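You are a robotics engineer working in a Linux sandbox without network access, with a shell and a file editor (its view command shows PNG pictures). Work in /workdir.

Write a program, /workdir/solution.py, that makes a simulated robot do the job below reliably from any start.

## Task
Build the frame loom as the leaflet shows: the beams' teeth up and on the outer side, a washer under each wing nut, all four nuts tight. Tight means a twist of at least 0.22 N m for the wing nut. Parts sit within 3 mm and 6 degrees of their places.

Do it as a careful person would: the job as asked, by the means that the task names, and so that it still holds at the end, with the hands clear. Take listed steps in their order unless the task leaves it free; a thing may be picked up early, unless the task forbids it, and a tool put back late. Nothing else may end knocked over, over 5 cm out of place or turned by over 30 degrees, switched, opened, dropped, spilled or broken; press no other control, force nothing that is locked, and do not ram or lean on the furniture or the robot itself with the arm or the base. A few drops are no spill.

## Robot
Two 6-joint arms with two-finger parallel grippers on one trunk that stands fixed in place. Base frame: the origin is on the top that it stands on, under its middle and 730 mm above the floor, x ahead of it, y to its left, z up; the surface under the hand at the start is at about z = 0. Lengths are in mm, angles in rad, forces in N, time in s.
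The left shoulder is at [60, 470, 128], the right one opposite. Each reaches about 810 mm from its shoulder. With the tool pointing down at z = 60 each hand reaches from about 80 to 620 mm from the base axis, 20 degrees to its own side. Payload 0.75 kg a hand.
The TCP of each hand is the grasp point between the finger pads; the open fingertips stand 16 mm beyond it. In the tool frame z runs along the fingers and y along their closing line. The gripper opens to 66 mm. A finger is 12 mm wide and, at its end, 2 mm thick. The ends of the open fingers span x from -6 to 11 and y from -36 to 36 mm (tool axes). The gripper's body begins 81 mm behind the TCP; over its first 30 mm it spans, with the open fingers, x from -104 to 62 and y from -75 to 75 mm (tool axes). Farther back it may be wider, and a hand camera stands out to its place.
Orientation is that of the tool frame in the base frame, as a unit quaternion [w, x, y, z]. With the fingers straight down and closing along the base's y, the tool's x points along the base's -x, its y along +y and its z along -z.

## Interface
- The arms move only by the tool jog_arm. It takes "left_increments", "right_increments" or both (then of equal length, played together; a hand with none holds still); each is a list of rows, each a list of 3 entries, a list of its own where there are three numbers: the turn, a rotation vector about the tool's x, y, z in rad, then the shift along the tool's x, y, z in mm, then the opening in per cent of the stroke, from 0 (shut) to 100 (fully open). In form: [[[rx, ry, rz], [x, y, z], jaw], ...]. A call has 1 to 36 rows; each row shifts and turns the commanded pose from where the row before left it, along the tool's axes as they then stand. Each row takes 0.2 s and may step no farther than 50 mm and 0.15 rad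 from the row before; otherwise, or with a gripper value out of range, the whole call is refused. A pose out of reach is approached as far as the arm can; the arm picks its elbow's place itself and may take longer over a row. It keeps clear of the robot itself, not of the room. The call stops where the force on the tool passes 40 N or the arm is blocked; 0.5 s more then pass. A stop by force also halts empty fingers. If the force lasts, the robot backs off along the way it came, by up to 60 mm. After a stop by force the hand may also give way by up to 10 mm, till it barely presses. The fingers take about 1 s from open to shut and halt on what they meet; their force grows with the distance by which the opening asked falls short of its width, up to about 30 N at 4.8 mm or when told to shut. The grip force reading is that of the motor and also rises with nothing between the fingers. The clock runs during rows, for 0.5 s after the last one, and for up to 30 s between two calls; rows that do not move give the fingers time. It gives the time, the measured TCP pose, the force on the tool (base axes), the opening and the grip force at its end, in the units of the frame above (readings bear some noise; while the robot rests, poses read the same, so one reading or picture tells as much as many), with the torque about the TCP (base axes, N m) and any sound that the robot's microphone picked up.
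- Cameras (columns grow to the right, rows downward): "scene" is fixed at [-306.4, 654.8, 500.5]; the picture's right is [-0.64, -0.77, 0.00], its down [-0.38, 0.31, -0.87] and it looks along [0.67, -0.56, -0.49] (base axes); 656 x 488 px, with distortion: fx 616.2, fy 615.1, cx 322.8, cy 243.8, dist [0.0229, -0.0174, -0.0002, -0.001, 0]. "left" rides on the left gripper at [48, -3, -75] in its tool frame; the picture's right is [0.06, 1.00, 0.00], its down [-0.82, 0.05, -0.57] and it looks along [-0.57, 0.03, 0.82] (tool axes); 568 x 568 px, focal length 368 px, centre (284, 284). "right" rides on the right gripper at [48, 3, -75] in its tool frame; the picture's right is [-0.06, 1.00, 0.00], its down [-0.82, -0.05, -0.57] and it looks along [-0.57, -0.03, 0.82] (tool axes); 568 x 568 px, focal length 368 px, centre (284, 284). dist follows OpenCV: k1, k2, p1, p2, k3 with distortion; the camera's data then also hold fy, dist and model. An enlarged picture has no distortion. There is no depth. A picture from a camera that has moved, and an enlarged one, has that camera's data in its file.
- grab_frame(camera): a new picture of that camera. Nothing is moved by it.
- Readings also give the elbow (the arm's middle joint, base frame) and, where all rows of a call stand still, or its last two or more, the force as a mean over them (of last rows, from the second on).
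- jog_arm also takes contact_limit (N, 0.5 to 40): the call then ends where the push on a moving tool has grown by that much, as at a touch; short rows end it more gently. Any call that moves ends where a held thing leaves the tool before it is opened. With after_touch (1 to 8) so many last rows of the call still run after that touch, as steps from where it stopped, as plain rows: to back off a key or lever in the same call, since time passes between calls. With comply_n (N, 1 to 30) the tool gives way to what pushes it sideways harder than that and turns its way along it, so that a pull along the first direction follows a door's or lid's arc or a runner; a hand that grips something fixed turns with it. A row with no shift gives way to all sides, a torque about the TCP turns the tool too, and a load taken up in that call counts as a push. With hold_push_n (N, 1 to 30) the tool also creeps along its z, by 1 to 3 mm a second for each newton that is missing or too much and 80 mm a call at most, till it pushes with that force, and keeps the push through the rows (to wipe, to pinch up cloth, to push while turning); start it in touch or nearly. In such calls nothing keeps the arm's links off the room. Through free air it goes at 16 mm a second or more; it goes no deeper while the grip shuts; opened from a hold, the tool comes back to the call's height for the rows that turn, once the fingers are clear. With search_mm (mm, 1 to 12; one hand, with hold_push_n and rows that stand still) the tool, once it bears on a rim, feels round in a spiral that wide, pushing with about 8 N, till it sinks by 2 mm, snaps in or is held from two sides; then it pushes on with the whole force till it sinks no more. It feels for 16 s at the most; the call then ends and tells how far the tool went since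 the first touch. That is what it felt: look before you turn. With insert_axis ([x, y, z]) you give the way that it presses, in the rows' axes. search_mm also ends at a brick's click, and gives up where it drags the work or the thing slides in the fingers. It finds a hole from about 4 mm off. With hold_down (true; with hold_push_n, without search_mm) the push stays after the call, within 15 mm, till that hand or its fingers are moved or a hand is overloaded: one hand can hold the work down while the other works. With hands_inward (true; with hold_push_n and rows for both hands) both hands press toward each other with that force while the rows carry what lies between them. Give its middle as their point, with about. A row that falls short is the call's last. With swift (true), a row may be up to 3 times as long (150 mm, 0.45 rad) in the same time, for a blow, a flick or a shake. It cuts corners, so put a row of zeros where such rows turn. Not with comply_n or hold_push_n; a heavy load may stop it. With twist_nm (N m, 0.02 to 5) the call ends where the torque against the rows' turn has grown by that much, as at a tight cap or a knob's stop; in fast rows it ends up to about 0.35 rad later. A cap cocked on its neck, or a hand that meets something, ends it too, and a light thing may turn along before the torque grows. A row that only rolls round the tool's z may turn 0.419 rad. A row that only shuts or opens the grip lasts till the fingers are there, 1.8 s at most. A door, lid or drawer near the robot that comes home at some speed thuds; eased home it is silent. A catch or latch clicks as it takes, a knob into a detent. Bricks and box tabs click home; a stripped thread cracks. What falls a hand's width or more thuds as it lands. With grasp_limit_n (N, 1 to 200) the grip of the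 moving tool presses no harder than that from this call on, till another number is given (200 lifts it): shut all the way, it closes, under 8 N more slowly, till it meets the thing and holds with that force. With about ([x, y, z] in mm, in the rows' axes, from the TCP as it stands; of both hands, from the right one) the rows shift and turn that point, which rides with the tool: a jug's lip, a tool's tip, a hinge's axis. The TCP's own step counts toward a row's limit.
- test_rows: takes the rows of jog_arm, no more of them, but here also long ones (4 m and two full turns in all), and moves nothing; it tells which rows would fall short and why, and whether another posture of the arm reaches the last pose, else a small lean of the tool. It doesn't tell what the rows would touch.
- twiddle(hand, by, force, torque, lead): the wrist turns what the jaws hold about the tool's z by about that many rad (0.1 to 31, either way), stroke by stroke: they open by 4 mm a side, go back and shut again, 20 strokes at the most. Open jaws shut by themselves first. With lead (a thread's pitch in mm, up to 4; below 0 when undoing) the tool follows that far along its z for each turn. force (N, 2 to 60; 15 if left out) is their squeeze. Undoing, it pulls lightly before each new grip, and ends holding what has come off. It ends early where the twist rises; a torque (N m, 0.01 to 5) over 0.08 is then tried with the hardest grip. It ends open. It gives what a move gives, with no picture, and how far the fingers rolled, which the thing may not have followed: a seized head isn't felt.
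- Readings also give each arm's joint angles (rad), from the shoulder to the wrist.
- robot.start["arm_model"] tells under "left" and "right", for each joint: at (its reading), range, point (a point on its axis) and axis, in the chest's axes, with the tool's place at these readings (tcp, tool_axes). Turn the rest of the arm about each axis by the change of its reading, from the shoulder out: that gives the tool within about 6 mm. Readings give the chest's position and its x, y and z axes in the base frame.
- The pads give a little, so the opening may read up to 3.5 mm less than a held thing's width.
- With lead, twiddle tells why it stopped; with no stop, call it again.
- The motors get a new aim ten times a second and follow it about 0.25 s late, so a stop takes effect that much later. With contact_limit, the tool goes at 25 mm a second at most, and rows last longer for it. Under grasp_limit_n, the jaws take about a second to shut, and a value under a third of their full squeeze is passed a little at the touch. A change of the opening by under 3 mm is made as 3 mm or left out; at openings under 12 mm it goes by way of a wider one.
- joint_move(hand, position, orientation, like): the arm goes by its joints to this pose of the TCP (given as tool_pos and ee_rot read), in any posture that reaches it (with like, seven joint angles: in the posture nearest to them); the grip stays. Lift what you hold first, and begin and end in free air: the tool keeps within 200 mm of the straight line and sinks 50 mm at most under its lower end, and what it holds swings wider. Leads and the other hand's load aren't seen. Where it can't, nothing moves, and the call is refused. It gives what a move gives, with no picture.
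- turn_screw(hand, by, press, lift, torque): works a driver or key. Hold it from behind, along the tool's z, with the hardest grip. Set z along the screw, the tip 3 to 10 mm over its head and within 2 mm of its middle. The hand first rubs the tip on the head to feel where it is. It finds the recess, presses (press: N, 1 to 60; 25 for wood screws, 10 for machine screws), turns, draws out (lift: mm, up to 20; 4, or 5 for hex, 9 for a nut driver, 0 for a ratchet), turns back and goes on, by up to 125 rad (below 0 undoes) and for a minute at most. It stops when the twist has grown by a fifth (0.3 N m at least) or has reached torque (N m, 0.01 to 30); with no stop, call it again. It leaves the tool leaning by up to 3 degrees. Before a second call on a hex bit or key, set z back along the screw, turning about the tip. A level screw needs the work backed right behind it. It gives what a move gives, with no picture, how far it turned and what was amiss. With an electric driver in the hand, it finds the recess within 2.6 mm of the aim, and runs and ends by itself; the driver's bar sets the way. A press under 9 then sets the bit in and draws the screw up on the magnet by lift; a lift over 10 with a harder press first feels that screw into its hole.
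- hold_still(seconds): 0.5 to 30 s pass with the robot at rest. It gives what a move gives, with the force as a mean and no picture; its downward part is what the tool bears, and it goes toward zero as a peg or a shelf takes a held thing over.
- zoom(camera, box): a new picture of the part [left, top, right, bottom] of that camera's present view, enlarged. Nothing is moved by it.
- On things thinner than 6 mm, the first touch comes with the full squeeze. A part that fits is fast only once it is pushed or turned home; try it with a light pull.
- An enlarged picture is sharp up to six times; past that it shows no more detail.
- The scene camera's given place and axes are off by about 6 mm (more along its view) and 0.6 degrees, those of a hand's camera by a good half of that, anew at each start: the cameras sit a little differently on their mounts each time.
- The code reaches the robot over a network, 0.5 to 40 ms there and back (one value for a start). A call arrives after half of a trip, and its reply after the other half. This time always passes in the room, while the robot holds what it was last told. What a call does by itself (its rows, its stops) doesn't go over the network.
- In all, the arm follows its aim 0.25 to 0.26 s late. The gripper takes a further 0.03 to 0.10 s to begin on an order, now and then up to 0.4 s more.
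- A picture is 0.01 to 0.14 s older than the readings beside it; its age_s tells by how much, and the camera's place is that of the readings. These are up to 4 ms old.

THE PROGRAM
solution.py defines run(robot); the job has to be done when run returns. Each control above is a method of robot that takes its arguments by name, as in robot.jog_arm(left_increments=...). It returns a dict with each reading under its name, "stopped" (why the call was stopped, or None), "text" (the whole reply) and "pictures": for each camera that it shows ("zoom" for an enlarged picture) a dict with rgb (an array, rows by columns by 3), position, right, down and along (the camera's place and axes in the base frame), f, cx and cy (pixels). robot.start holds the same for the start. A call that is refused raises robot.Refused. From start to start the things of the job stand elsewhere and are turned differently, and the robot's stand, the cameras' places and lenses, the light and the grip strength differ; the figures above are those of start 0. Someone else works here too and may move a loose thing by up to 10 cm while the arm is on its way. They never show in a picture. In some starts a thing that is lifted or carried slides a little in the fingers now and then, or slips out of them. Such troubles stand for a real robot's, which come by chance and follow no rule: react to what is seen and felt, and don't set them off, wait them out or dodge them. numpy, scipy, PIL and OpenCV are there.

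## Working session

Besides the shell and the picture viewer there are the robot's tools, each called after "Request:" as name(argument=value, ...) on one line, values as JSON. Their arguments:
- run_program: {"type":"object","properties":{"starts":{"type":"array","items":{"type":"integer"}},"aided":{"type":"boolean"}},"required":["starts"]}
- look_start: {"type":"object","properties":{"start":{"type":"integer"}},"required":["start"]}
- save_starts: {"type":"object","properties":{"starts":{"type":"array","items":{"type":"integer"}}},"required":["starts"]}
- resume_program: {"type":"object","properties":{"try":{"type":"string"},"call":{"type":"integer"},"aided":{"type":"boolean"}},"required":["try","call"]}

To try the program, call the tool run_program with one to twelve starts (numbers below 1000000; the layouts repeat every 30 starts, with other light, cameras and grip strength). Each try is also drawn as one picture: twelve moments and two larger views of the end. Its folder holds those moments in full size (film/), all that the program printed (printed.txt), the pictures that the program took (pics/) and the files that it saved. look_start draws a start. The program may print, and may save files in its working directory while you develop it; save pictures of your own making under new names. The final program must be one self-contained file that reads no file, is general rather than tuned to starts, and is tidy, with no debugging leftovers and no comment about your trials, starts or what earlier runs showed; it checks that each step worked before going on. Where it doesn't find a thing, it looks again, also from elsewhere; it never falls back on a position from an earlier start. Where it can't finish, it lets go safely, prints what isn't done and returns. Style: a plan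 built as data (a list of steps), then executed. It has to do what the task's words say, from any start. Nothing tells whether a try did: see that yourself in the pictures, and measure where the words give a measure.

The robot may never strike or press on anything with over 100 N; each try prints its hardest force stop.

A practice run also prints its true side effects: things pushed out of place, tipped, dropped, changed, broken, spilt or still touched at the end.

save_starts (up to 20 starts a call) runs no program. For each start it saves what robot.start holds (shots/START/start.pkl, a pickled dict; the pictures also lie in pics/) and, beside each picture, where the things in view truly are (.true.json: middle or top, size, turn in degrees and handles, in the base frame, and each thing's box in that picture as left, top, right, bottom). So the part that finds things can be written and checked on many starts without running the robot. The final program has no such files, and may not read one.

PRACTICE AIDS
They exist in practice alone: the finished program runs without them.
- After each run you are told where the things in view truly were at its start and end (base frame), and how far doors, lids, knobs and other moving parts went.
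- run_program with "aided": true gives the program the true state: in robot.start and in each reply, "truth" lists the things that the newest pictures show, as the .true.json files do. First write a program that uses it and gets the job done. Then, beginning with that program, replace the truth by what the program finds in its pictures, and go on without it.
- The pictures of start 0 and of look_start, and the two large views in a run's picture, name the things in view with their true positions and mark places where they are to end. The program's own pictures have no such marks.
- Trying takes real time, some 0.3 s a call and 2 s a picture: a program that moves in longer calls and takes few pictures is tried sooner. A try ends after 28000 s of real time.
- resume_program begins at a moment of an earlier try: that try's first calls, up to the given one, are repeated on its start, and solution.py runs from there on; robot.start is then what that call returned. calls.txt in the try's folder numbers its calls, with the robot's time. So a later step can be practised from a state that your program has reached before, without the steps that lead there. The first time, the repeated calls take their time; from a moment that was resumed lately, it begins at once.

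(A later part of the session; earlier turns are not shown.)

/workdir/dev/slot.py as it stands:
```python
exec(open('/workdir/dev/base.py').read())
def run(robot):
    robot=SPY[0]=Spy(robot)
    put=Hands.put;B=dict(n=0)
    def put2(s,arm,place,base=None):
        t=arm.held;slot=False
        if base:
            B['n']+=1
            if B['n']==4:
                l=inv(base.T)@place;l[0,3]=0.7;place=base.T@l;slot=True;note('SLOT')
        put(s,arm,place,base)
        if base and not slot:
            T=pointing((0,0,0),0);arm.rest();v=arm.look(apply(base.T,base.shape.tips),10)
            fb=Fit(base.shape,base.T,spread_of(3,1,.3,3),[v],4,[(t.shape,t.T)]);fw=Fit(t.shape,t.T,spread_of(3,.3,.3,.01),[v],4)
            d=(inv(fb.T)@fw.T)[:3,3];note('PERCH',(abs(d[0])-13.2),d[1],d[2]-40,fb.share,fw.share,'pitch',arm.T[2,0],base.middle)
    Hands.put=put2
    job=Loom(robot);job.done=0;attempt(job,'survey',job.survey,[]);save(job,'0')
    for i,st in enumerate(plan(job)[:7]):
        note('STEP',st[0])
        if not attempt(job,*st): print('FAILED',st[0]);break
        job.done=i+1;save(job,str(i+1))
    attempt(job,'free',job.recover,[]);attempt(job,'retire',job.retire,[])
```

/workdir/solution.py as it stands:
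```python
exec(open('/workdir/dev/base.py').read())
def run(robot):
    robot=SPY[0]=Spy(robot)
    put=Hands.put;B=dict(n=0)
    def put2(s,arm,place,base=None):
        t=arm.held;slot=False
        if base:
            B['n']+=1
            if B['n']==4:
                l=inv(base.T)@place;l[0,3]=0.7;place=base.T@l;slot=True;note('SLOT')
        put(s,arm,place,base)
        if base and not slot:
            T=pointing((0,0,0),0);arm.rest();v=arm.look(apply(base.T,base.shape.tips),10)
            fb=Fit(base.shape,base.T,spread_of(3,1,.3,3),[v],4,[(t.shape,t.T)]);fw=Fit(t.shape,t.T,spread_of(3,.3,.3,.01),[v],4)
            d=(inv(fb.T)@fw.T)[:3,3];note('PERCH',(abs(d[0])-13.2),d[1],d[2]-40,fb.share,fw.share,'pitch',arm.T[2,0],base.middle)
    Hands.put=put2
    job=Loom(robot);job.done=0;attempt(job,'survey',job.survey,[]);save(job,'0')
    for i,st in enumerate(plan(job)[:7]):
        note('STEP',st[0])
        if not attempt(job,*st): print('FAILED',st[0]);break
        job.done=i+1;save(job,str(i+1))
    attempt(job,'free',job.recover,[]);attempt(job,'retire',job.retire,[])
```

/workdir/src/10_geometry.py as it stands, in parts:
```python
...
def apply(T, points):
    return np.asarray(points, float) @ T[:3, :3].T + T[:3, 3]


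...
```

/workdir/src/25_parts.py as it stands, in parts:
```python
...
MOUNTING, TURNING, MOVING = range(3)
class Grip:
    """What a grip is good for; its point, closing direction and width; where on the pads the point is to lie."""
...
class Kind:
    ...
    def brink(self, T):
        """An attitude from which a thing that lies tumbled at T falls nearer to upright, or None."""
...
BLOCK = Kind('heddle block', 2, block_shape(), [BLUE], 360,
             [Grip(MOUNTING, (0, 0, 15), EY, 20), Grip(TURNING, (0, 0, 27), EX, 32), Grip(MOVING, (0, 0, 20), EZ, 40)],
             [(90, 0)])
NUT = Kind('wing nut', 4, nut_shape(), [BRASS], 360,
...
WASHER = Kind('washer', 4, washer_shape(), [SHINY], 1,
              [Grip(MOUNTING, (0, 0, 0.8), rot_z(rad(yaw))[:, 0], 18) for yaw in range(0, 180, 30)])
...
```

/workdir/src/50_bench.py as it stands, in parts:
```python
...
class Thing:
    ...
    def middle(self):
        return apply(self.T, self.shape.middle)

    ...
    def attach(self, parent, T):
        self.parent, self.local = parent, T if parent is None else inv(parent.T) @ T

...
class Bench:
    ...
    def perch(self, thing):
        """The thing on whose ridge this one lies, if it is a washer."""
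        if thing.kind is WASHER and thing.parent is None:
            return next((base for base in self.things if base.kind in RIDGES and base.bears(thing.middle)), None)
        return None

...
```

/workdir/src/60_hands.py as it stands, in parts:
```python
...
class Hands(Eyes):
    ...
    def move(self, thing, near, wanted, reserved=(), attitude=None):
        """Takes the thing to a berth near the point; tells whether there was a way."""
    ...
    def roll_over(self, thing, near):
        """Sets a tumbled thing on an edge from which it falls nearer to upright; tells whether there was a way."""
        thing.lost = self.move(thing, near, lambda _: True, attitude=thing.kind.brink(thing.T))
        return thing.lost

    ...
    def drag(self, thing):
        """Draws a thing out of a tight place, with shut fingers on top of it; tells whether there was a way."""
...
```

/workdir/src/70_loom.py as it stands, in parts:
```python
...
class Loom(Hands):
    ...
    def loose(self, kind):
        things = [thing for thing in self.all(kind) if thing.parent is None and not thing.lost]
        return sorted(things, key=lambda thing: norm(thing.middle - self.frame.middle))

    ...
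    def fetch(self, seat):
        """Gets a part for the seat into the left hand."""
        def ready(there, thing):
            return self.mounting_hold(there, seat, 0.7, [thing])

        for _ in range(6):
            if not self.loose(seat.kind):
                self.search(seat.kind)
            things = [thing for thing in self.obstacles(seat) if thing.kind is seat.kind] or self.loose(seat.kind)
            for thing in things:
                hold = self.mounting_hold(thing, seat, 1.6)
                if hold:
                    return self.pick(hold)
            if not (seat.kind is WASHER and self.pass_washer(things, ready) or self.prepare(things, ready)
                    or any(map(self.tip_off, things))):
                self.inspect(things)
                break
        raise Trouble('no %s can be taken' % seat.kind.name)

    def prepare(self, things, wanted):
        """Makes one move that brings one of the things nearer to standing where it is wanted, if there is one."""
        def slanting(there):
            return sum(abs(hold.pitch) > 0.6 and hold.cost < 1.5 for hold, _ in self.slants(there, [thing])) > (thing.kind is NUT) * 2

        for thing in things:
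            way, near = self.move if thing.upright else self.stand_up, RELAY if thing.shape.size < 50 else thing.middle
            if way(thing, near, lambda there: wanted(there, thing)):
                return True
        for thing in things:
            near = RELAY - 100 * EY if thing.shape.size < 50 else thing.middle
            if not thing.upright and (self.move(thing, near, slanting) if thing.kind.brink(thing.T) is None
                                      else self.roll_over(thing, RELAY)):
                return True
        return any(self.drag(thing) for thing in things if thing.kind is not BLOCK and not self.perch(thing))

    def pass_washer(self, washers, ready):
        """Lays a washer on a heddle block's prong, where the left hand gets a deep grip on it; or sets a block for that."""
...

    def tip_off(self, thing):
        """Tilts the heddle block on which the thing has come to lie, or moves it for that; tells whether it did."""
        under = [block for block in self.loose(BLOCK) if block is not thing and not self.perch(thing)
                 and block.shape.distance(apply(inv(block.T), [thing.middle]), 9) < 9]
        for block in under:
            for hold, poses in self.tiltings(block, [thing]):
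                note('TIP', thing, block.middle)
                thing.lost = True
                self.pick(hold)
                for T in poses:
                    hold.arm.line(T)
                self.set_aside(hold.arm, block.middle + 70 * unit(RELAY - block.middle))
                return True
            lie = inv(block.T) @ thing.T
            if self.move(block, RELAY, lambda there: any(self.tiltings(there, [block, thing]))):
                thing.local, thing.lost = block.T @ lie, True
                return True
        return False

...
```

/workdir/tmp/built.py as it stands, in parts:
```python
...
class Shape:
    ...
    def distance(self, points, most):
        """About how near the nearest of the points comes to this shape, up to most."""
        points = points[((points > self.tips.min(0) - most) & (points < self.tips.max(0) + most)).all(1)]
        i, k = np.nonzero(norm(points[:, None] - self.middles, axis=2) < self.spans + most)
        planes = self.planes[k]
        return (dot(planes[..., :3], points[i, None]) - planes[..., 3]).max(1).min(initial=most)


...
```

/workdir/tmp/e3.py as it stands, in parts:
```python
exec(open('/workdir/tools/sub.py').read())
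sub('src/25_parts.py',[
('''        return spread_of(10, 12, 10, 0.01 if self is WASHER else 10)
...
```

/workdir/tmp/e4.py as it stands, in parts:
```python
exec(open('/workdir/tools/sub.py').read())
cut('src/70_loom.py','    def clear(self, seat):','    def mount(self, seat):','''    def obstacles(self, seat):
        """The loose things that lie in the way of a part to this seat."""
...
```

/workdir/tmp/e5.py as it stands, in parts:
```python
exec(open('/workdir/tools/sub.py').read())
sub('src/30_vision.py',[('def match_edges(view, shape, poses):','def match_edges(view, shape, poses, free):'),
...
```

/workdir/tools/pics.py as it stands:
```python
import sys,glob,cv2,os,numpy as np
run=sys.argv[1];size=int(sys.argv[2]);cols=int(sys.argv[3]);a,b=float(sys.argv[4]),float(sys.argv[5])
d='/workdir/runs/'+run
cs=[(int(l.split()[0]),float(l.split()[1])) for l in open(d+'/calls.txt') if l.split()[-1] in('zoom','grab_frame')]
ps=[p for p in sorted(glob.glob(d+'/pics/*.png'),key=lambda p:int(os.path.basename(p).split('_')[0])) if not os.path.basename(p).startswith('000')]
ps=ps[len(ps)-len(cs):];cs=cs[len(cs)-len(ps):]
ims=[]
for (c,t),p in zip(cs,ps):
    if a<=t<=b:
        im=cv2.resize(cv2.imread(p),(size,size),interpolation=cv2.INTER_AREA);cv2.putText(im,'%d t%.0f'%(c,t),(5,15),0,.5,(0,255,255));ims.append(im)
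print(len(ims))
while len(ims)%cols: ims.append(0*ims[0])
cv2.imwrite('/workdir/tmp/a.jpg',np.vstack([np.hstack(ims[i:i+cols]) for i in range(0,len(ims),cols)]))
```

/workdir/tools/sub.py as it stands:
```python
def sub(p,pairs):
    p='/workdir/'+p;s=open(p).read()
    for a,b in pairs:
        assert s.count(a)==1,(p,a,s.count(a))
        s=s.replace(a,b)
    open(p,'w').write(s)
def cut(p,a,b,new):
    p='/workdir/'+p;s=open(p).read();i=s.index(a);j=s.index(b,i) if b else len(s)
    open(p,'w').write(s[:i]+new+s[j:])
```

```bash
cd /workdir && grep -h PERCH runs/048_*/log.txt | cut -d' ' -f4-10; sed -n '/^799 /,/^886 /p' runs/048_start82/log.txt | grep -E "MOVE|opening|grip error|TROUBLE|in hand|fit " | cut -c1-170;  sed -n '/^1088 /,/^1102 /p' runs/048_start82/log.txt | cut -c1-200; python3 tools/pics.py 048_start82 300 5 1598 1622
```

```text
1.10 -0.27 -0.79 0.72 0.93 pitch -0.05
0.66 0.12 -0.29 0.93 0.90 pitch -0.42
1.62 0.21 0.08 0.61 1.00 pitch 0.24
0.65 0.29 -0.81 0.88 0.94 pitch -0.05
0.19 0.89 -0.06 0.97 0.85 pitch -0.42
0.65 1.94 -0.37 0.78 1.00 pitch 0.27
0.44 0.12 -0.45 0.69 0.93 pitch -0.12
0.81 -0.28 -0.51 0.64 0.90 pitch -0.04
-1.00 -0.92 -0.52 0.62 0.91 pitch -0.13
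1.23 -1.97 0.40 0.92 0.97 pitch -0.11
0.36 0.11 0.06 0.90 0.92 pitch -0.11
-0.47 -1.05 0.07 0.95 0.97 pitch -0.12
-0.15 2.21 -0.21 0.98 0.97 pitch -0.09
0.31 0.13 -0.40 0.62 0.92 pitch -0.10
-0.07 -0.44 -0.32 0.67 0.96 pitch -0.11
0.29 -1.47 -0.29 0.66 1.00 pitch -0.05
0.48 0.76 -0.11 0.98 0.93 pitch -0.06
0.16 -0.34 -0.39 0.88 0.95 pitch -0.12
0.28 -0.31 -0.31 0.89 0.96 pitch -0.11
0.64 2.23 -0.07 0.95 1.00 pitch -0.07
-0.92 -0.64 -0.05 0.98 0.99 pitch -0.10
-0.15 -0.24 0.09 0.98 0.93 pitch -0.08
0.51 -1.89 0.12 0.96 0.99 pitch -0.08
-0.32 1.59 -0.02 0.98 0.99 pitch -0.07
1.80 0.84 -0.06 0.97 0.95 pitch -0.10
0.48 -0.24 0.00 0.95 0.88 pitch -0.10
799 t1053 MOVE heddle block right [261.25 -9.89 10.57] -> (239.7 -98.1 10.0|56.4 86.4 86.4)
803 t1088 fit heddle block share 0.90 firm 0.88 358 [0.07 0.31 -0.31 0.04 0.17 0.00]
808 t1094 grip error (1.2 0.3 1.1|0.2 0.0 0.0)
809 t1095 opening 31.40 32
814 t1099 fit heddle block share 0.94 firm 0.88 332 [0.14 0.12 -0.37 0.43 0.16 -0.08]
814 t1099 in hand (27.5 0.1 3.1|-54.7 -54.4 78.0)
820 t1106 MOVE heddle block right [257.34 -89.62 10.00] -> (239.8 -98.2 10.0|56.0 86.7 86.7)
823 t1137 fit heddle block share 0.92 firm 0.85 337 [0.15 -0.27 0.01 -0.07 0.09 0.10]
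828 t1144 grip error (-0.0 0.6 -0.6|0.3 -0.2 -0.1)
829 t1144 opening 31.30 32
834 t1147 fit heddle block share 0.94 firm 0.80 307 [-0.16 -0.20 -0.06 0.31 0.03 -0.04]
834 t1147 in hand (30.3 -0.1 12.6|-69.3 -69.0 69.7)
840 t1154 MOVE heddle block right [259.67 -89.20 10.00] -> (239.7 -98.1 10.0|56.2 86.6 86.6)
843 t1190 fit heddle block share 0.69 firm 0.68 288 [-0.52 -0.30 0.56 -0.19 -0.72 0.09]
848 t1196 grip error (-0.4 0.4 0.7|-0.1 0.3 0.1)
849 t1197 opening 31.40 32
854 t1200 fit heddle block share 0.73 firm 0.54 155 [-0.17 0.36 -1.05 1.71 -2.13 -0.20]
854 t1200 in hand (-23.5 -0.4 12.7|-71.0 71.6 -67.2)
860 t1206 MOVE heddle block right [258.20 -89.94 10.00] -> (239.7 -98.0 10.0|56.5 86.3 86.3)
863 t1245 fit heddle block share 0.63 firm 0.41 231 [-1.10 -0.95 0.68 0.22 -0.08 -0.26]
868 t1251 grip error (-0.5 -0.8 -0.3|0.1 -0.2 0.0)
869 t1256 opening 34.00 40
871 t1258 TROUBLE washer 4 the fingers missed the heddle block 
1088 t1599 doubt washer 0.69 0.07 1.00
1088 t1599 found wing nut (303.0 -136.2 7.0|91.5 2.9 -21.0) 0.89 0.87 25 False [1.36 -1.20 0.12] 
1088 t1599 DRAG washer right [278.97 -83.32 0.80] [20.00 0.00 0.00]
1088 t1599 travel left (260.0 470.0 230.0|0.0 180.0 0.0) room 14.00 1
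1089 t1605 travel right (285.0 -80.6 62.6|90.6 -155.5 0.0) room 14.00 1
1092 t1609 fit washer share 0.88 firm 0.85 236 [0.20 0.01 -0.05 -0.12 0.13 0.00]
1095 t1614 TROUBLE washer 4 stopped in row 8 (right hand): the force on the tool passed its limit at 43 N (the readings are from after the stop); the commanded pose is now the measured one 
1098 t1616 travel right (216.2 -147.0 260.9|84.2 -138.7 14.8) room 14.00 1
1101 t1619 doubt wing nut 0.73 0.17 0.37
1101 t1619 doubt wing nut 0.65 0.56 0.96
1101 t1619 doubt wing nut 0.70 0.00 0.08
1101 t1619 doubt wing nut 0.77 0.64 0.83
1101 t1619 doubt washer 0.70 0.10 0.23
1102 t1619 found washer (287.8 -84.7 -0.0|-0.1 0.1 41.8) 0.88 0.82 123 False [8.64 -1.36 0.05] 
3
```

View /workdir/tmp/a.jpg

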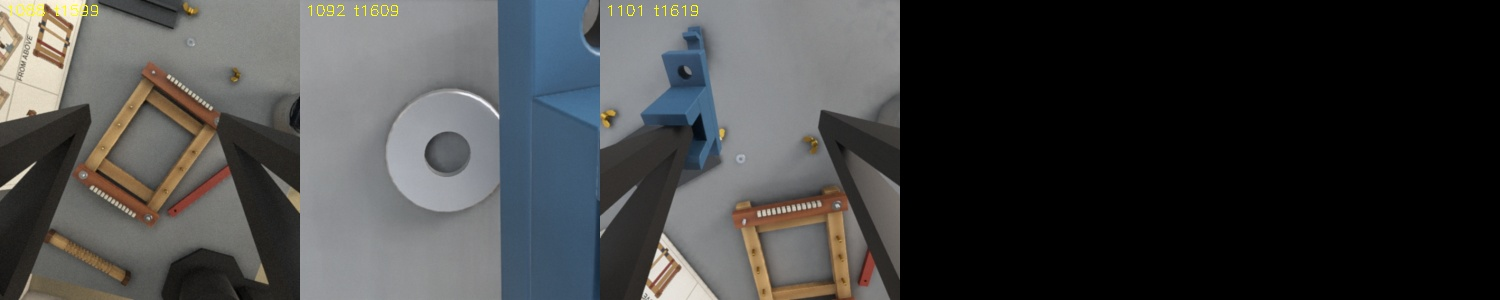

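```bash
cd /workdir && python3 - <<'E'
exec(open('/workdir/tools/sub.py').read())
sub('src/25_parts.py',[("""             [Grip(MOUNTING, (0, 0, 15), EY, 20), Grip(TURNING, (0, 0, 27), EX, 32), Grip(MOVING, (0, 0, 20), EZ, 40)],
             [(90, 0)])""","""             [Grip(MOUNTING, (0, 0, 15), EY, 20), Grip(TURNING, (0, 0, 27), EX, 32)]
             + [Grip(MOVING, (13.5 * side, 0, 20), EZ, 40) for side in (-1, 1)], [(90, 0)])""")])
sub('src/70_loom.py',[("""            if not (seat.kind is WASHER and self.pass_washer(things, ready) or self.prepare(things, ready)
                    or any(map(self.tip_off, things))):
""","""            if not (seat.kind is WASHER and self.pass_washer(things, ready) or self.prepare(things, ready)):
"""),
("""            if not thing.upright and (self.move(thing, near, slanting) if thing.kind.brink(thing.T) is None
                                      else self.roll_over(thing, RELAY)):
                return True
        return any(self.drag(thing) for thing in things if thing.kind is not BLOCK and not self.perch(thing))
""","""            if not thing.upright and (self.roll_over(thing, RELAY) if thing.kind.brink(thing.T) is not None
                                      else not slanting(thing) and self.move(thing, near, slanting)):
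                return True
        things = [thing for thing in things if thing.kind is not BLOCK and not self.perch(thing)]
        return any(map(self.tip_off, things)) or any(self.drag(thing) for thing in things if not self.cradles(thing))
"""),
('''    def tip_off(self, thing):
        """Tilts the heddle block on which the thing has come to lie, or moves it for that; tells whether it did."""
        under = [block for block in self.loose(BLOCK) if block is not thing and not self.perch(thing)
                 and block.shape.distance(apply(inv(block.T), [thing.middle]), 9) < 9]
        for block in under:
''','''    def cradles(self, thing):
        """The loose heddle blocks on which, or in whose slot, the thing has come to lie."""
        return [block for block in self.loose(BLOCK) if thing.middle[2] > block.T[2, 3] + 8
                and block.shape.distance(apply(inv(block.T), [thing.middle]), 9) < 9]

    def tip_off(self, thing):
        """Tilts the heddle block that cradles the thing, or moves it for that; tells whether it did."""
        for block in self.cradles(thing):
''')])
E
sed -n '/def prepare/,/def pass_washer/p' src/70_loom.py
```

```text
    def prepare(self, things, wanted):
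        """Makes one move that brings one of the things nearer to standing where it is wanted, if there is one."""
        def slanting(there):
            return sum(abs(hold.pitch) > 0.6 and hold.cost < 1.5 for hold, _ in self.slants(there, [thing])) > (thing.kind is NUT) * 2

        for thing in things:
            way, near = self.move if thing.upright else self.stand_up, RELAY if thing.shape.size < 50 else thing.middle
            if way(thing, near, lambda there: wanted(there, thing)):
                return True
        for thing in things:
            near = RELAY - 100 * EY if thing.shape.size < 50 else thing.middle
            if not thing.upright and (self.roll_over(thing, RELAY) if thing.kind.brink(thing.T) is not None
                                      else not slanting(thing) and self.move(thing, near, slanting)):
                return True
        things = [thing for thing in things if thing.kind is not BLOCK and not self.perch(thing)]
        return any(map(self.tip_off, things)) or any(self.drag(thing) for thing in things if not self.cradles(thing))

    def pass_washer(self, washers, ready):
```

```bash
cd /workdir && python3 - <<'E'
exec(open('/workdir/tools/sub.py').read())
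sub('src/70_loom.py',[("""any(self.drag(thing) for thing in things if not self.cradles(thing))
""","""any(map(self.drag, things))
"""),
('''    def cradles(self, thing):
        """The loose heddle blocks on which, or in whose slot, the thing has come to lie."""
        return [block for block in self.loose(BLOCK) if thing.middle[2] > block.T[2, 3] + 8
                and block.shape.distance(apply(inv(block.T), [thing.middle]), 9) < 9]

    def tip_off(self, thing):
        """Tilts the heddle block that cradles the thing, or moves it for that; tells whether it did."""
        for block in self.cradles(thing):
''','''    def tip_off(self, thing):
        """Tilts the heddle block on or at which the thing has come to lie, or moves it for that; tells whether it did."""
        near = [block for block in self.loose(BLOCK) if block.shape.distance(apply(inv(block.T), [thing.middle]), 9) < 9]
        for block in near:
''')])
E
python3 dev/fake.py 0 5 9 14 21 22 26 29; sed -i 's/for i,st in enumerate(plan(job)\[:7\]):/for i,st in enumerate(plan(job)[:4]):/; s/B\[.n.\]==4/B["n"]==1/' dev/slot.py; cp dev/slot.py solution.py
```

```text
0 8s 494 F:-50,130,0 M:beaml F:-50,130,0 p p p p S:nutr36/22/3 S:nutr36/22/4 S:nutr-36/15/1 S:nutr36/22/3 M:blockr
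5 9s 537 F:-50,80,0 M:beaml F:-50,80,0 M:blockr p p p p S:nutr36/22/4 S:nutr-36/22/4 S:nutr36/15/1 M:nutl S:nutr36/22/3 M:blockr
9 8s 474 F:-70,100,0 M:beaml F:-70,100,0 M:stickl F:-70,100,0 M:nutl F:-70,100,0 p p p p S:nutl36/15/1 S:nutr-36/22/4 S:nutr-36/15/1
14 8s 473 F:-60,0,-12 M:blockl F:-60,0,-12 p p p S:nutl-36/22/4 S:nutr-36/22/4 S:nutr36/22/4 S:nutr36/15/1 M:blockl
21 8s 497 F:-80,80,-12 M:stickl F:-80,80,-12 M:beaml M:blockr p p p p S:nutr36/22/3 S:nutr36/22/3 S:nutr-36/22/4 M:blockr
22 9s 532 F:-60,100,-12 M:nutl F:-60,100,-12 p p p p S:nutl36/22/4 S:nutr36/22/3 S:nutr36/22/3 M:nutr S:nutr36/22/4 M:blockl M:blockr
26 8s 498 F:-70,70,-12 M:nutl F:-70,70,-12 p p p p S:nutl36/22/3 S:nutr36/22/4 S:nutr-36/22/4 S:nutr36/22/4 M:blockr
29 9s 549 F:-50,110,0 M:barl F:-50,110,0 M:stickl F:-50,110,0 M:nutl F:-50,110,0 p p p p S:nutl36/22/4 S:nutl-36/22/3 S:nutr-36/22/3 S:nutr36/15/1 M:blockl M:blockr
```

Request:
run_program(starts=[134,82,86,84])

```text
start 134: the program ran to its end; ended at 622 s after 467 calls; force stops 0; side effects: none; picture: runs/049_start134/film.png
truly, at the start (base frame, mm): loom frame middle [396.0, 214.0, 23.0], turned -88.0 degrees; warp beam middle [402.0, 407.0, 12.0], turned -93.0 degrees; warp beam middle [257.0, 570.0, 12.0], turned 90.0 degrees; washer middle [352.0, -18.0, 17.0], turned 81.0 degrees; washer middle [395.0, -25.0, 17.0], turned 81.0 degrees; washer middle [439.0, -31.0, 17.0], turned 81.0 degrees; washer middle [482.0, -38.0, 17.0], turned 81.0 degrees; heddle block middle [133.0, 0.0, 20.0], turned 62.0 degrees; heddle block middle [264.0, 155.0, 20.0], turned 88.0 degrees; heddle bar middle [336.0, 482.0, 12.0], turned -79.0 degrees; lease stick middle [132.0, 282.0, 5.0], turned -47.0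 degrees; wing nut middle [248.0, -140.0, 7.0], turned 28.0 degrees; wing nut middle [473.0, -93.0, 15.0], turned -129.0 degrees; wing nut middle [486.0, -180.0, 7.0], turned 27.0 degrees; wing nut middle [226.0, 28.0, 7.0], turned -169.0 degrees; parts board middle [412.0, -60.0, 8.0], turned -99.0 degrees
truly, at the end (base frame, mm): loom frame middle [385.0, 261.0, 23.0], turned -88.0 degrees; warp beam middle [380.0, 391.0, 32.0], turned 92.0 degrees; warp beam middle [390.0, 132.0, 32.0], turned -88.0 degrees; washer middle [134.0, 2.0, 32.0], turned -162.0 degrees; washer middle [295.0, 387.0, 37.0], turned -148.0 degrees; washer middle [439.0, -31.0, 17.0], turned 81.0 degrees; washer middle [482.0, -38.0, 17.0], turned 81.0 degrees; heddle block middle [132.0, -3.0, 20.0], turned 63.0 degrees; heddle block middle [277.0, -2.0, 20.0], turned 59.0 degrees; heddle bar middle [292.0, 515.0, 12.0], turned -80.0 degrees; lease stick middle [132.0, 282.0, 5.0], turned -47.0 degrees; wing nut middle [248.0, -140.0, 7.0], turned 28.0 degrees; wing nut middle [474.0, -92.0, 15.0], turned -129.0 degrees; wing nut middle [486.0, -180.0, 7.0], turned 27.0 degrees; wing nut middle [226.0, 28.0, 7.0], turned -169.0 degrees; kit box left lid wing middle [259.0, -446.0, 2.0], turned to 0.0 degrees (shut 90.0, open 0.0)
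truly, parts that move: kit box left lid wing turns from 90 (shut) to 0 (open) degrees: 0 at the start, 0 to 0 on the way, 0 at the end; kit box lid flap turns from 90 (shut) to 0 (open) degrees: 0 at the start, 0 to 0 on the way, 0 at the end; kit box back wall turns from 90 (shut) to 0 (open) degrees: -0 at the start, -0 to -0 on the way, -0 at the end; kit box lid turns from 90 (shut) to 0 (open) degrees: 0 at the start, 0 to 0 on the way, 0 at the end
washer 1: the washer is not where it was
washer 1: there is no room to take the heddle block

start 82: the program ran to its end; ended at 439 s after 317 calls; force stops 0; side effects: none; picture: runs/049_start82/film.png
truly, at the start (base frame, mm): loom frame middle [378.0, 88.0, 23.0], turned -84.0 degrees; warp beam middle [360.0, 301.0, 12.0], turned -92.0 degrees; warp beam middle [371.0, 372.0, 12.0], turned -91.0 degrees; washer middle [344.0, -128.0, 17.0], turned 90.0 degrees; washer middle [388.0, -128.0, 17.0], turned 90.0 degrees; washer middle [432.0, -128.0, 17.0], turned 90.0 degrees; washer middle [476.0, -128.0, 17.0], turned 90.0 degrees; heddle block middle [114.0, 22.0, 20.0], turned 138.0 degrees; heddle block middle [253.0, -277.0, 20.0], turned -115.0 degrees; heddle bar middle [361.0, 460.0, 12.0], turned -105.0 degrees; lease stick middle [148.0, 225.0, 5.0], turned -35.0 degrees; wing nut middle [239.0, 72.0, 7.0], turned 90.0 degrees; wing nut middle [454.0, -268.0, 7.0], turned -155.0 degrees; wing nut middle [303.0, -142.0, 7.0], turned -3.0 degrees; wing nut middle [354.0, -222.0, 15.0], turned -122.0 degrees; parts board middle [410.0, -160.0, 8.0], turned -90.0 degrees
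truly, at the end (base frame, mm): loom frame middle [298.0, 168.0, 23.0], turned -108.0 degrees; warp beam middle [338.0, 292.0, 32.0], turned 72.0 degrees; warp beam middle [258.0, 45.0, 32.0], turned -108.0 degrees; washer middle [344.0, -128.0, 17.0], turned 90.0 degrees; washer middle [257.0, 318.0, 37.0], turned -168.0 degrees; washer middle [116.0, 23.0, 28.0], turned 139.0 degrees; washer middle [476.0, -128.0, 17.0], turned 90.0 degrees; heddle block middle [115.0, 22.0, 20.0], turned 138.0 degrees; heddle block middle [253.0, -277.0, 20.0], turned -115.0 degrees; heddle bar middle [361.0, 460.0, 12.0], turned -105.0 degrees; lease stick middle [148.0, 225.0, 5.0], turned -35.0 degrees; wing nut middle [164.0, -43.0, 7.0], turned 70.0 degrees; wing nut middle [454.0, -268.0, 7.0], turned -155.0 degrees; wing nut middle [303.0, -142.0, 7.0], turned -3.0 degrees; wing nut middle [355.0, -220.0, 15.0], turned -122.0 degrees; kit box left lid wing middle [260.0, -546.0, 2.0], turned to 0.0 degrees (shut 90.0, open 0.0)
truly, parts that move: kit box left lid wing turns from 90 (shut) to 0 (open) degrees: 0 at the start, 0 to 0 on the way, 0 at the end; kit box lid flap turns from 90 (shut) to 0 (open) degrees: 0 at the start, 0 to 0 on the way, 0 at the end; kit box lid turns from 90 (shut) to 0 (open) degrees: 0 at the start, 0 to 0 on the way, 0 at the end
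washer 1: the washer is not where it was

start 86: the program ran to its end; ended at 424 s after 300 calls; force stops 0; side effects: none; picture: runs/049_start86/film.png
truly, at the start (base frame, mm): loom frame middle [401.0, 131.0, 23.0], turned -87.0 degrees; warp beam middle [352.0, 366.0, 12.0], turned 86.0 degrees; warp beam middle [408.0, 424.0, 12.0], turned -88.0 degrees; washer middle [339.0, -78.0, 17.0], turned 88.0 degrees; washer middle [383.0, -80.0, 17.0], turned 88.0 degrees; washer middle [427.0, -82.0, 17.0], turned 88.0 degrees; washer middle [471.0, -84.0, 17.0], turned 88.0 degrees; heddle block middle [211.0, -124.0, 20.0], turned 132.0 degrees; heddle block middle [131.0, 65.0, 20.0], turned -13.0 degrees; heddle bar middle [442.0, 538.0, 12.0], turned 89.0 degrees; lease stick middle [183.0, 331.0, 5.0], turned 157.0 degrees; wing nut middle [215.0, 157.0, 7.0], turned 138.0 degrees; wing nut middle [441.0, -141.0, 15.0], turned 171.0 degrees; wing nut middle [444.0, -212.0, 7.0], turned 166.0 degrees; wing nut middle [245.0, -49.0, 7.0], turned 21.0 degrees; parts board middle [404.0, -113.0, 8.0], turned -92.0 degrees
truly, at the end (base frame, mm): loom frame middle [361.0, 217.0, 23.0], turned -99.0 degrees; warp beam middle [381.0, 346.0, 32.0], turned 81.0 degrees; warp beam middle [341.0, 89.0, 32.0], turned -99.0 degrees; washer middle [132.0, 67.0, 28.0], turned -10.0 degrees; washer middle [298.0, 359.0, 37.0], turned 22.0 degrees; heddle block middle [211.0, -124.0, 20.0], turned 132.0 degrees; heddle block middle [131.0, 65.0, 20.0], turned -13.0 degrees; heddle bar middle [442.0, 538.0, 12.0], turned 89.0 degrees; lease stick middle [183.0, 331.0, 5.0], turned 157.0 degrees; wing nut middle [215.0, 157.0, 7.0],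 turned 138.0 degrees; wing nut middle [444.0, -212.0, 7.0], turned 166.0 degrees; wing nut middle [245.0, -49.0, 7.0], turned 21.0 degrees; kit box left lid wing middle [259.0, -496.0, 2.0], turned to 0.0 degrees (shut 90.0, open 0.0); kit box lid middle [370.0, -499.0, 2.0], turned to 0.0 degrees (shut 90.0, open 0.0); kit box lid flap middle [370.0, -408.0, 2.0], turned to 0.0 degrees (shut 90.0, open 0.0); kit box left back ear middle [249.0, -596.0, 2.0], turned to 0.0 degrees (shut 90.0, open 0.0)
truly, parts that move: kit box left lid wing turns from 90 (shut) to 0 (open) degrees: 0 at the start, 0 to 0 on the way, 0 at the end; kit box right lid wing turns from 90 (shut) to 0 (open) degrees: 0 at the start, 0 to 0 on the way, 0 at the end; kit box lid flap turns from 90 (shut) to 0 (open) degrees: 0 at the start, 0 to 0 on the way, 0 at the end; kit box lid turns from 90 (shut) to 0 (open) degrees: 0 at the start, 0 to 0 on the way, 0 at the end; kit box back wall turns from 90 (shut) to 0 (open) degrees: -0 at the start, -0 to -0 on the way, -0 at the end; kit box left back ear turns from 90 (shut) to 0 (open) degrees: 0 at the start, 0 to 0 on the way, 0 at the end
washer 1: the washer is not where it was

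start 84: the program ran to its end; ended at 500 s after 369 calls; force stops 0; side effects: none; picture: runs/049_start84/film.png
truly, at the start (base frame, mm): loom frame middle [402.0, 106.0, 23.0], turned -86.0 degrees; warp beam middle [393.0, 320.0, 12.0], turned -90.0 degrees; warp beam middle [440.0, 374.0, 12.0], turned -94.0 degrees; washer middle [370.0, -122.0, 17.0], turned 87.0 degrees; washer middle [414.0, -125.0, 17.0], turned 87.0 degrees; washer middle [458.0, -127.0, 17.0], turned 87.0 degrees; washer middle [501.0, -129.0, 17.0], turned 87.0 degrees; heddle block middle [276.0, -264.0, 20.0], turned -52.0 degrees; heddle block middle [122.0, -116.0, 20.0], turned 84.0 degrees; heddle bar middle [406.0, 447.0, 12.0], turned -80.0 degrees; lease stick middle [184.0, 60.0, 5.0], turned -170.0 degrees; wing nut middle [381.0, -79.0, 7.0], turned -155.0 degrees; wing nut middle [202.0, -103.0, 7.0], turned 112.0 degrees; wing nut middle [243.0, -125.0, 7.0], turned -95.0 degrees; wing nut middle [263.0, 16.0, 7.0], turned -78.0 degrees; parts board middle [434.0, -158.0, 8.0], turned -93.0 degrees
truly, at the end (base frame, mm): loom frame middle [345.0, 194.0, 23.0], turned -98.0 degrees; warp beam middle [364.0, 323.0, 32.0], turned 81.0 degrees; warp beam middle [326.0, 66.0, 32.0], turned -98.0 degrees; washer middle [289.0, -8.0, 28.0], turned -35.0 degrees; washer middle [280.0, 335.0, 37.0], turned 21.0 degrees; washer middle [457.0, -127.0, 17.0], turned 87.0 degrees; washer middle [501.0, -129.0, 17.0], turned 87.0 degrees; heddle block middle [276.0, -264.0, 20.0], turned -52.0 degrees; heddle block middle [289.0, -10.0, 20.0], turned 146.0 degrees; heddle bar middle [406.0, 447.0, 12.0], turned -80.0 degrees; lease stick middle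 [184.0, 60.0, 5.0], turned -170.0 degrees; wing nut middle [382.0, -79.0, 7.0], turned -154.0 degrees; wing nut middle [202.0, -103.0, 7.0], turned 112.0 degrees; wing nut middle [243.0, -125.0, 7.0], turned -95.0 degrees; wing nut middle [251.0, -40.0, 7.0], turned -75.0 degrees; kit box left lid wing middle [260.0, -546.0, 2.0], turned to 0.0 degrees (shut 90.0, open 0.0)
truly, parts that move: kit box lid flap turns from 90 (shut) to 0 (open) degrees: 0 at the start, 0 to 0 on the way, 0 at the end; kit box lid turns from 90 (shut) to 0 (open) degrees: 0 at the start, 0 to 0 on the way, 0 at the end; kit box left lid wing turns from 90 (shut) to 0 (open) degrees: 0 at the start, 0 to 0 on the way, 0 at the end
washer 1: the washer is not where it was
```

```bash
cd /workdir && python3 - <<'E'
exec(open('/workdir/tools/sub.py').read())
sub('dev/slot.py',[("        if base and not slot:\n","        if slot: [w.attach(s.frame,w.T) for w in s.loose(WASHER) if w is not t]\n        if base and not slot:\n")])
E
cp dev/slot.py solution.py; grep -E "SLOT|TIP|MOVE|STAND|DRAG|TROUBLE|found" runs/049_start134/log.txt | cut -c1-170
```

```text
205 t317 SLOT
242 t362 TROUBLE washer 1 the washer is not where it was 
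262 t388 found heddle bar (292.4 510.3 -0.4|0.3 0.2 99.1) 0.98 0.95 81 False [-43.37 32.69 -0.39] 
344 t478 found wing nut (475.4 -100.9 15.0|35.9 -93.7 -76.8) 0.73 0.72 16 False [0.79 4.13 0.01] 
362 t495 found washer (128.7 0.7 35.8|67.7 44.8 -96.6) 0.72 0.68 94 True [0.62 3.10 -6.12] 
362 t495 MOVE heddle block left [259.68 151.22 19.93] -> (270.0 -6.0 0.0|-0.0 0.0 57.6)
366 t505 TROUBLE washer 1 there is no room to take the heddle block 
369 t508 MOVE heddle block left [259.83 150.53 20.30] -> (270.0 -6.0 0.0|-0.0 -0.0 57.7)
```

Request:
run_program(starts=[134,82,86,84])

```text
start 134: the program ran to its end; ended at 678 s after 499 calls; force stops 0; side effects: none; picture: runs/050_start134/film.png
truly, at the start (base frame, mm): loom frame middle [396.0, 214.0, 23.0], turned -88.0 degrees; warp beam middle [402.0, 407.0, 12.0], turned -93.0 degrees; warp beam middle [257.0, 570.0, 12.0], turned 90.0 degrees; washer middle [352.0, -18.0, 17.0], turned 81.0 degrees; washer middle [395.0, -25.0, 17.0], turned 81.0 degrees; washer middle [439.0, -31.0, 17.0], turned 81.0 degrees; washer middle [482.0, -38.0, 17.0], turned 81.0 degrees; heddle block middle [133.0, 0.0, 20.0], turned 62.0 degrees; heddle block middle [264.0, 155.0, 20.0], turned 88.0 degrees; heddle bar middle [336.0, 482.0, 12.0], turned -79.0 degrees; lease stick middle [132.0, 282.0, 5.0], turned -47.0 degrees; wing nut middle [248.0, -140.0, 7.0], turned 28.0 degrees; wing nut middle [473.0, -93.0, 15.0], turned -129.0 degrees; wing nut middle [486.0, -180.0, 7.0], turned 27.0 degrees; wing nut middle [226.0, 28.0, 7.0], turned -169.0 degrees; parts board middle [412.0, -60.0, 8.0], turned -99.0 degrees
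truly, at the end (base frame, mm): loom frame middle [386.0, 259.0, 23.0], turned -87.0 degrees; warp beam middle [380.0, 389.0, 32.0], turned 93.0 degrees; warp beam middle [393.0, 129.0, 32.0], turned -87.0 degrees; washer middle [295.0, 385.0, 37.0], turned 11.0 degrees; washer middle [395.0, -25.0, 17.0], turned 81.0 degrees; washer middle [439.0, -31.0, 17.0], turned 81.0 degrees; washer middle [482.0, -38.0, 17.0], turned 81.0 degrees; heddle block middle [289.0, 35.0, 20.0], turned 65.0 degrees; heddle block middle [264.0, 155.0, 20.0], turned 88.0 degrees; heddle bar middle [336.0, 482.0, 12.0], turned -79.0 degrees; lease stick middle [132.0, 282.0, 5.0], turned -47.0 degrees; wing nut middle [248.0, -140.0, 7.0], turned 28.0 degrees; wing nut middle [471.0, -95.0, 15.0], turned -129.0 degrees; wing nut middle [486.0, -180.0, 7.0], turned 27.0 degrees; wing nut middle [226.0, 28.0, 7.0], turned -169.0 degrees; kit box left lid wing middle [259.0, -446.0, 2.0], turned to 0.0 degrees (shut 90.0, open 0.0)
truly, parts that move: kit box left lid wing turns from 90 (shut) to 0 (open) degrees: 0 at the start, 0 to 0 on the way, 0 at the end; kit box lid flap turns from 90 (shut) to 0 (open) degrees: 0 at the start, 0 to 0 on the way, 0 at the end; kit box back wall turns from 90 (shut) to 0 (open) degrees: -0 at the start, -0 to -0 on the way, -0 at the end; kit box lid turns from 90 (shut) to 0 (open) degrees: 0 at the start, 0 to 0 on the way, 0 at the end
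washer 1: the washer is not where it was
washer 1: the heddle block is not where it was

start 82: the program ran to its end; ended at 628 s after 439 calls; force stops 0; side effects: none; picture: runs/050_start82/film.png
truly, at the start (base frame, mm): loom frame middle [378.0, 88.0, 23.0], turned -84.0 degrees; warp beam middle [360.0, 301.0, 12.0], turned -92.0 degrees; warp beam middle [371.0, 372.0, 12.0], turned -91.0 degrees; washer middle [344.0, -128.0, 17.0], turned 90.0 degrees; washer middle [388.0, -128.0, 17.0], turned 90.0 degrees; washer middle [432.0, -128.0, 17.0], turned 90.0 degrees; washer middle [476.0, -128.0, 17.0], turned 90.0 degrees; heddle block middle [114.0, 22.0, 20.0], turned 138.0 degrees; heddle block middle [253.0, -277.0, 20.0], turned -115.0 degrees; heddle bar middle [361.0, 460.0, 12.0], turned -105.0 degrees; lease stick middle [148.0, 225.0, 5.0], turned -35.0 degrees; wing nut middle [239.0, 72.0, 7.0], turned 90.0 degrees; wing nut middle [454.0, -268.0, 7.0], turned -155.0 degrees; wing nut middle [303.0, -142.0, 7.0], turned -3.0 degrees; wing nut middle [354.0, -222.0, 15.0], turned -122.0 degrees; parts board middle [410.0, -160.0, 8.0], turned -90.0 degrees
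truly, at the end (base frame, mm): loom frame middle [300.0, 166.0, 23.0], turned -108.0 degrees; warp beam middle [341.0, 290.0, 32.0], turned 72.0 degrees; warp beam middle [260.0, 42.0, 32.0], turned -108.0 degrees; washer middle [344.0, -128.0, 17.0], turned 90.0 degrees; washer middle [388.0, -128.0, 17.0], turned 90.0 degrees; washer middle [260.0, 316.0, 37.0], turned 77.0 degrees; washer middle [476.0, -128.0, 17.0], turned 90.0 degrees; heddle block middle [212.0, -29.0, 20.0], turned 77.0 degrees; heddle block middle [253.0, -277.0, 20.0], turned -115.0 degrees; heddle bar middle [361.0, 460.0, 12.0], turned -105.0 degrees; lease stick middle [148.0, 225.0, 5.0], turned -35.0 degrees; wing nut middle [163.0, -42.0, 7.0], turned 82.0 degrees; wing nut middle [454.0, -268.0, 7.0], turned -155.0 degrees; wing nut middle [303.0, -142.0, 7.0], turned -3.0 degrees; wing nut middle [355.0, -220.0, 15.0], turned -122.0 degrees; kit box left lid wing middle [260.0, -546.0, 2.0], turned to 0.0 degrees (shut 90.0, open 0.0)
truly, parts that move: kit box left lid wing turns from 90 (shut) to 0 (open) degrees: 0 at the start, 0 to 0 on the way, 0 at the end; kit box lid flap turns from 90 (shut) to 0 (open) degrees: 0 at the start, 0 to 0 on the way, 0 at the end; kit box lid turns from 90 (shut) to 0 (open) degrees: 0 at the start, 0 to 0 on the way, 0 at the end
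washer 1: the washer is not where it was

start 86: the program ran to its end; ended at 853 s after 616 calls; force stops 0; side effects: none; picture: runs/050_start86/film.png
truly, at the start (base frame, mm): loom frame middle [401.0, 131.0, 23.0], turned -87.0 degrees; warp beam middle [352.0, 366.0, 12.0], turned 86.0 degrees; warp beam middle [408.0, 424.0, 12.0], turned -88.0 degrees; washer middle [339.0, -78.0, 17.0], turned 88.0 degrees; washer middle [383.0, -80.0, 17.0], turned 88.0 degrees; washer middle [427.0, -82.0, 17.0], turned 88.0 degrees; washer middle [471.0, -84.0, 17.0], turned 88.0 degrees; heddle block middle [211.0, -124.0, 20.0], turned 132.0 degrees; heddle block middle [131.0, 65.0, 20.0], turned -13.0 degrees; heddle bar middle [442.0, 538.0, 12.0], turned 89.0 degrees; lease stick middle [183.0, 331.0, 5.0], turned 157.0 degrees; wing nut middle [215.0, 157.0, 7.0], turned 138.0 degrees; wing nut middle [441.0, -141.0, 15.0], turned 171.0 degrees; wing nut middle [444.0, -212.0, 7.0], turned 166.0 degrees; wing nut middle [245.0, -49.0, 7.0], turned 21.0 degrees; parts board middle [404.0, -113.0, 8.0], turned -92.0 degrees
truly, at the end (base frame, mm): loom frame middle [361.0, 219.0, 23.0], turned -99.0 degrees; warp beam middle [381.0, 348.0, 32.0], turned 81.0 degrees; warp beam middle [341.0, 91.0, 32.0], turned -99.0 degrees; washer middle [297.0, 361.0, 37.0], turned -137.0 degrees; washer middle [383.0, -80.0, 17.0], turned 88.0 degrees; washer middle [427.0, -82.0, 17.0], turned 88.0 degrees; washer middle [471.0, -84.0, 17.0], turned 88.0 degrees; heddle block middle [211.0, -124.0, 20.0], turned 132.0 degrees; heddle block middle [284.0, 19.0, 20.0], turned -75.0 degrees; heddle bar middle [442.0, 538.0, 12.0], turned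 89.0 degrees; lease stick middle [183.0, 331.0, 5.0], turned 157.0 degrees; wing nut middle [215.0, 157.0, 7.0], turned 138.0 degrees; wing nut middle [444.0, -212.0, 7.0], turned 166.0 degrees; wing nut middle [155.0, -34.0, 7.0], turned -16.0 degrees; kit box left lid wing middle [259.0, -496.0, 2.0], turned to 0.0 degrees (shut 90.0, open 0.0); kit box lid middle [370.0, -499.0, 2.0], turned to 0.0 degrees (shut 90.0, open 0.0)
truly, parts that move: kit box left lid wing turns from 90 (shut) to 0 (open) degrees: 0 at the start, 0 to 0 on the way, 0 at the end; kit box right lid wing turns from 90 (shut) to 0 (open) degrees: 0 at the start, 0 to 0 on the way, 0 at the end; kit box lid flap turns from 90 (shut) to 0 (open) degrees: 0 at the start, 0 to 0 on the way, 0 at the end; kit box lid turns from 90 (shut) to 0 (open) degrees: 0 at the start, 0 to 0 on the way, 0 at the end; kit box back wall turns from 90 (shut) to 0 (open) degrees: -0 at the start, -0 to -0 on the way, -0 at the end
washer 1: the washer is not where it was
washer 1: the washer is not where it was
washer 1: the washer is not where it was

start 84: the program ran to its end; ended at 660 s after 498 calls; force stops 0; side effects: none; picture: runs/050_start84/film.png
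truly, at the start (base frame, mm): loom frame middle [402.0, 106.0, 23.0], turned -86.0 degrees; warp beam middle [393.0, 320.0, 12.0], turned -90.0 degrees; warp beam middle [440.0, 374.0, 12.0], turned -94.0 degrees; washer middle [370.0, -122.0, 17.0], turned 87.0 degrees; washer middle [414.0, -125.0, 17.0], turned 87.0 degrees; washer middle [458.0, -127.0, 17.0], turned 87.0 degrees; washer middle [501.0, -129.0, 17.0], turned 87.0 degrees; heddle block middle [276.0, -264.0, 20.0], turned -52.0 degrees; heddle block middle [122.0, -116.0, 20.0], turned 84.0 degrees; heddle bar middle [406.0, 447.0, 12.0], turned -80.0 degrees; lease stick middle [184.0, 60.0, 5.0], turned -170.0 degrees; wing nut middle [381.0, -79.0, 7.0], turned -155.0 degrees; wing nut middle [202.0, -103.0, 7.0], turned 112.0 degrees; wing nut middle [243.0, -125.0, 7.0], turned -95.0 degrees; wing nut middle [263.0, 16.0, 7.0], turned -78.0 degrees; parts board middle [434.0, -158.0, 8.0], turned -93.0 degrees
truly, at the end (base frame, mm): loom frame middle [332.0, 184.0, 23.0], turned -98.0 degrees; warp beam middle [350.0, 313.0, 32.0], turned 82.0 degrees; warp beam middle [312.0, 56.0, 32.0], turned -98.0 degrees; washer middle [266.0, 325.0, 37.0], turned 1.0 degrees; washer middle [414.0, -125.0, 17.0], turned 87.0 degrees; washer middle [458.0, -127.0, 17.0], turned 87.0 degrees; washer middle [501.0, -129.0, 17.0], turned 87.0 degrees; heddle block middle [276.0, -264.0, 20.0], turned -52.0 degrees; heddle block middle [296.0, -17.0, 20.0], turned 82.0 degrees; heddle bar middle [406.0, 447.0, 12.0], turned -80.0 degrees; lease stick middle [184.0, 60.0, 5.0], turned -170.0 degrees; wing nut middle [381.0, -79.0, 7.0], turned -155.0 degrees; wing nut middle [202.0, -103.0, 7.0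], turned 112.0 degrees; wing nut middle [243.0, -125.0, 7.0], turned -95.0 degrees; wing nut middle [250.0, -58.0, 7.0], turned -74.0 degrees; kit box left lid wing middle [260.0, -546.0, 2.0], turned to 0.0 degrees (shut 90.0, open 0.0)
truly, parts that move: kit box lid flap turns from 90 (shut) to 0 (open) degrees: 0 at the start, 0 to 0 on the way, 0 at the end; kit box lid turns from 90 (shut) to 0 (open) degrees: 0 at the start, 0 to 0 on the way, 0 at the end; kit box left lid wing turns from 90 (shut) to 0 (open) degrees: 0 at the start, 0 to 0 on the way, 0 at the end
first warp beam: the warp beam is not where it was
washer 1: the washer is not where it was
```

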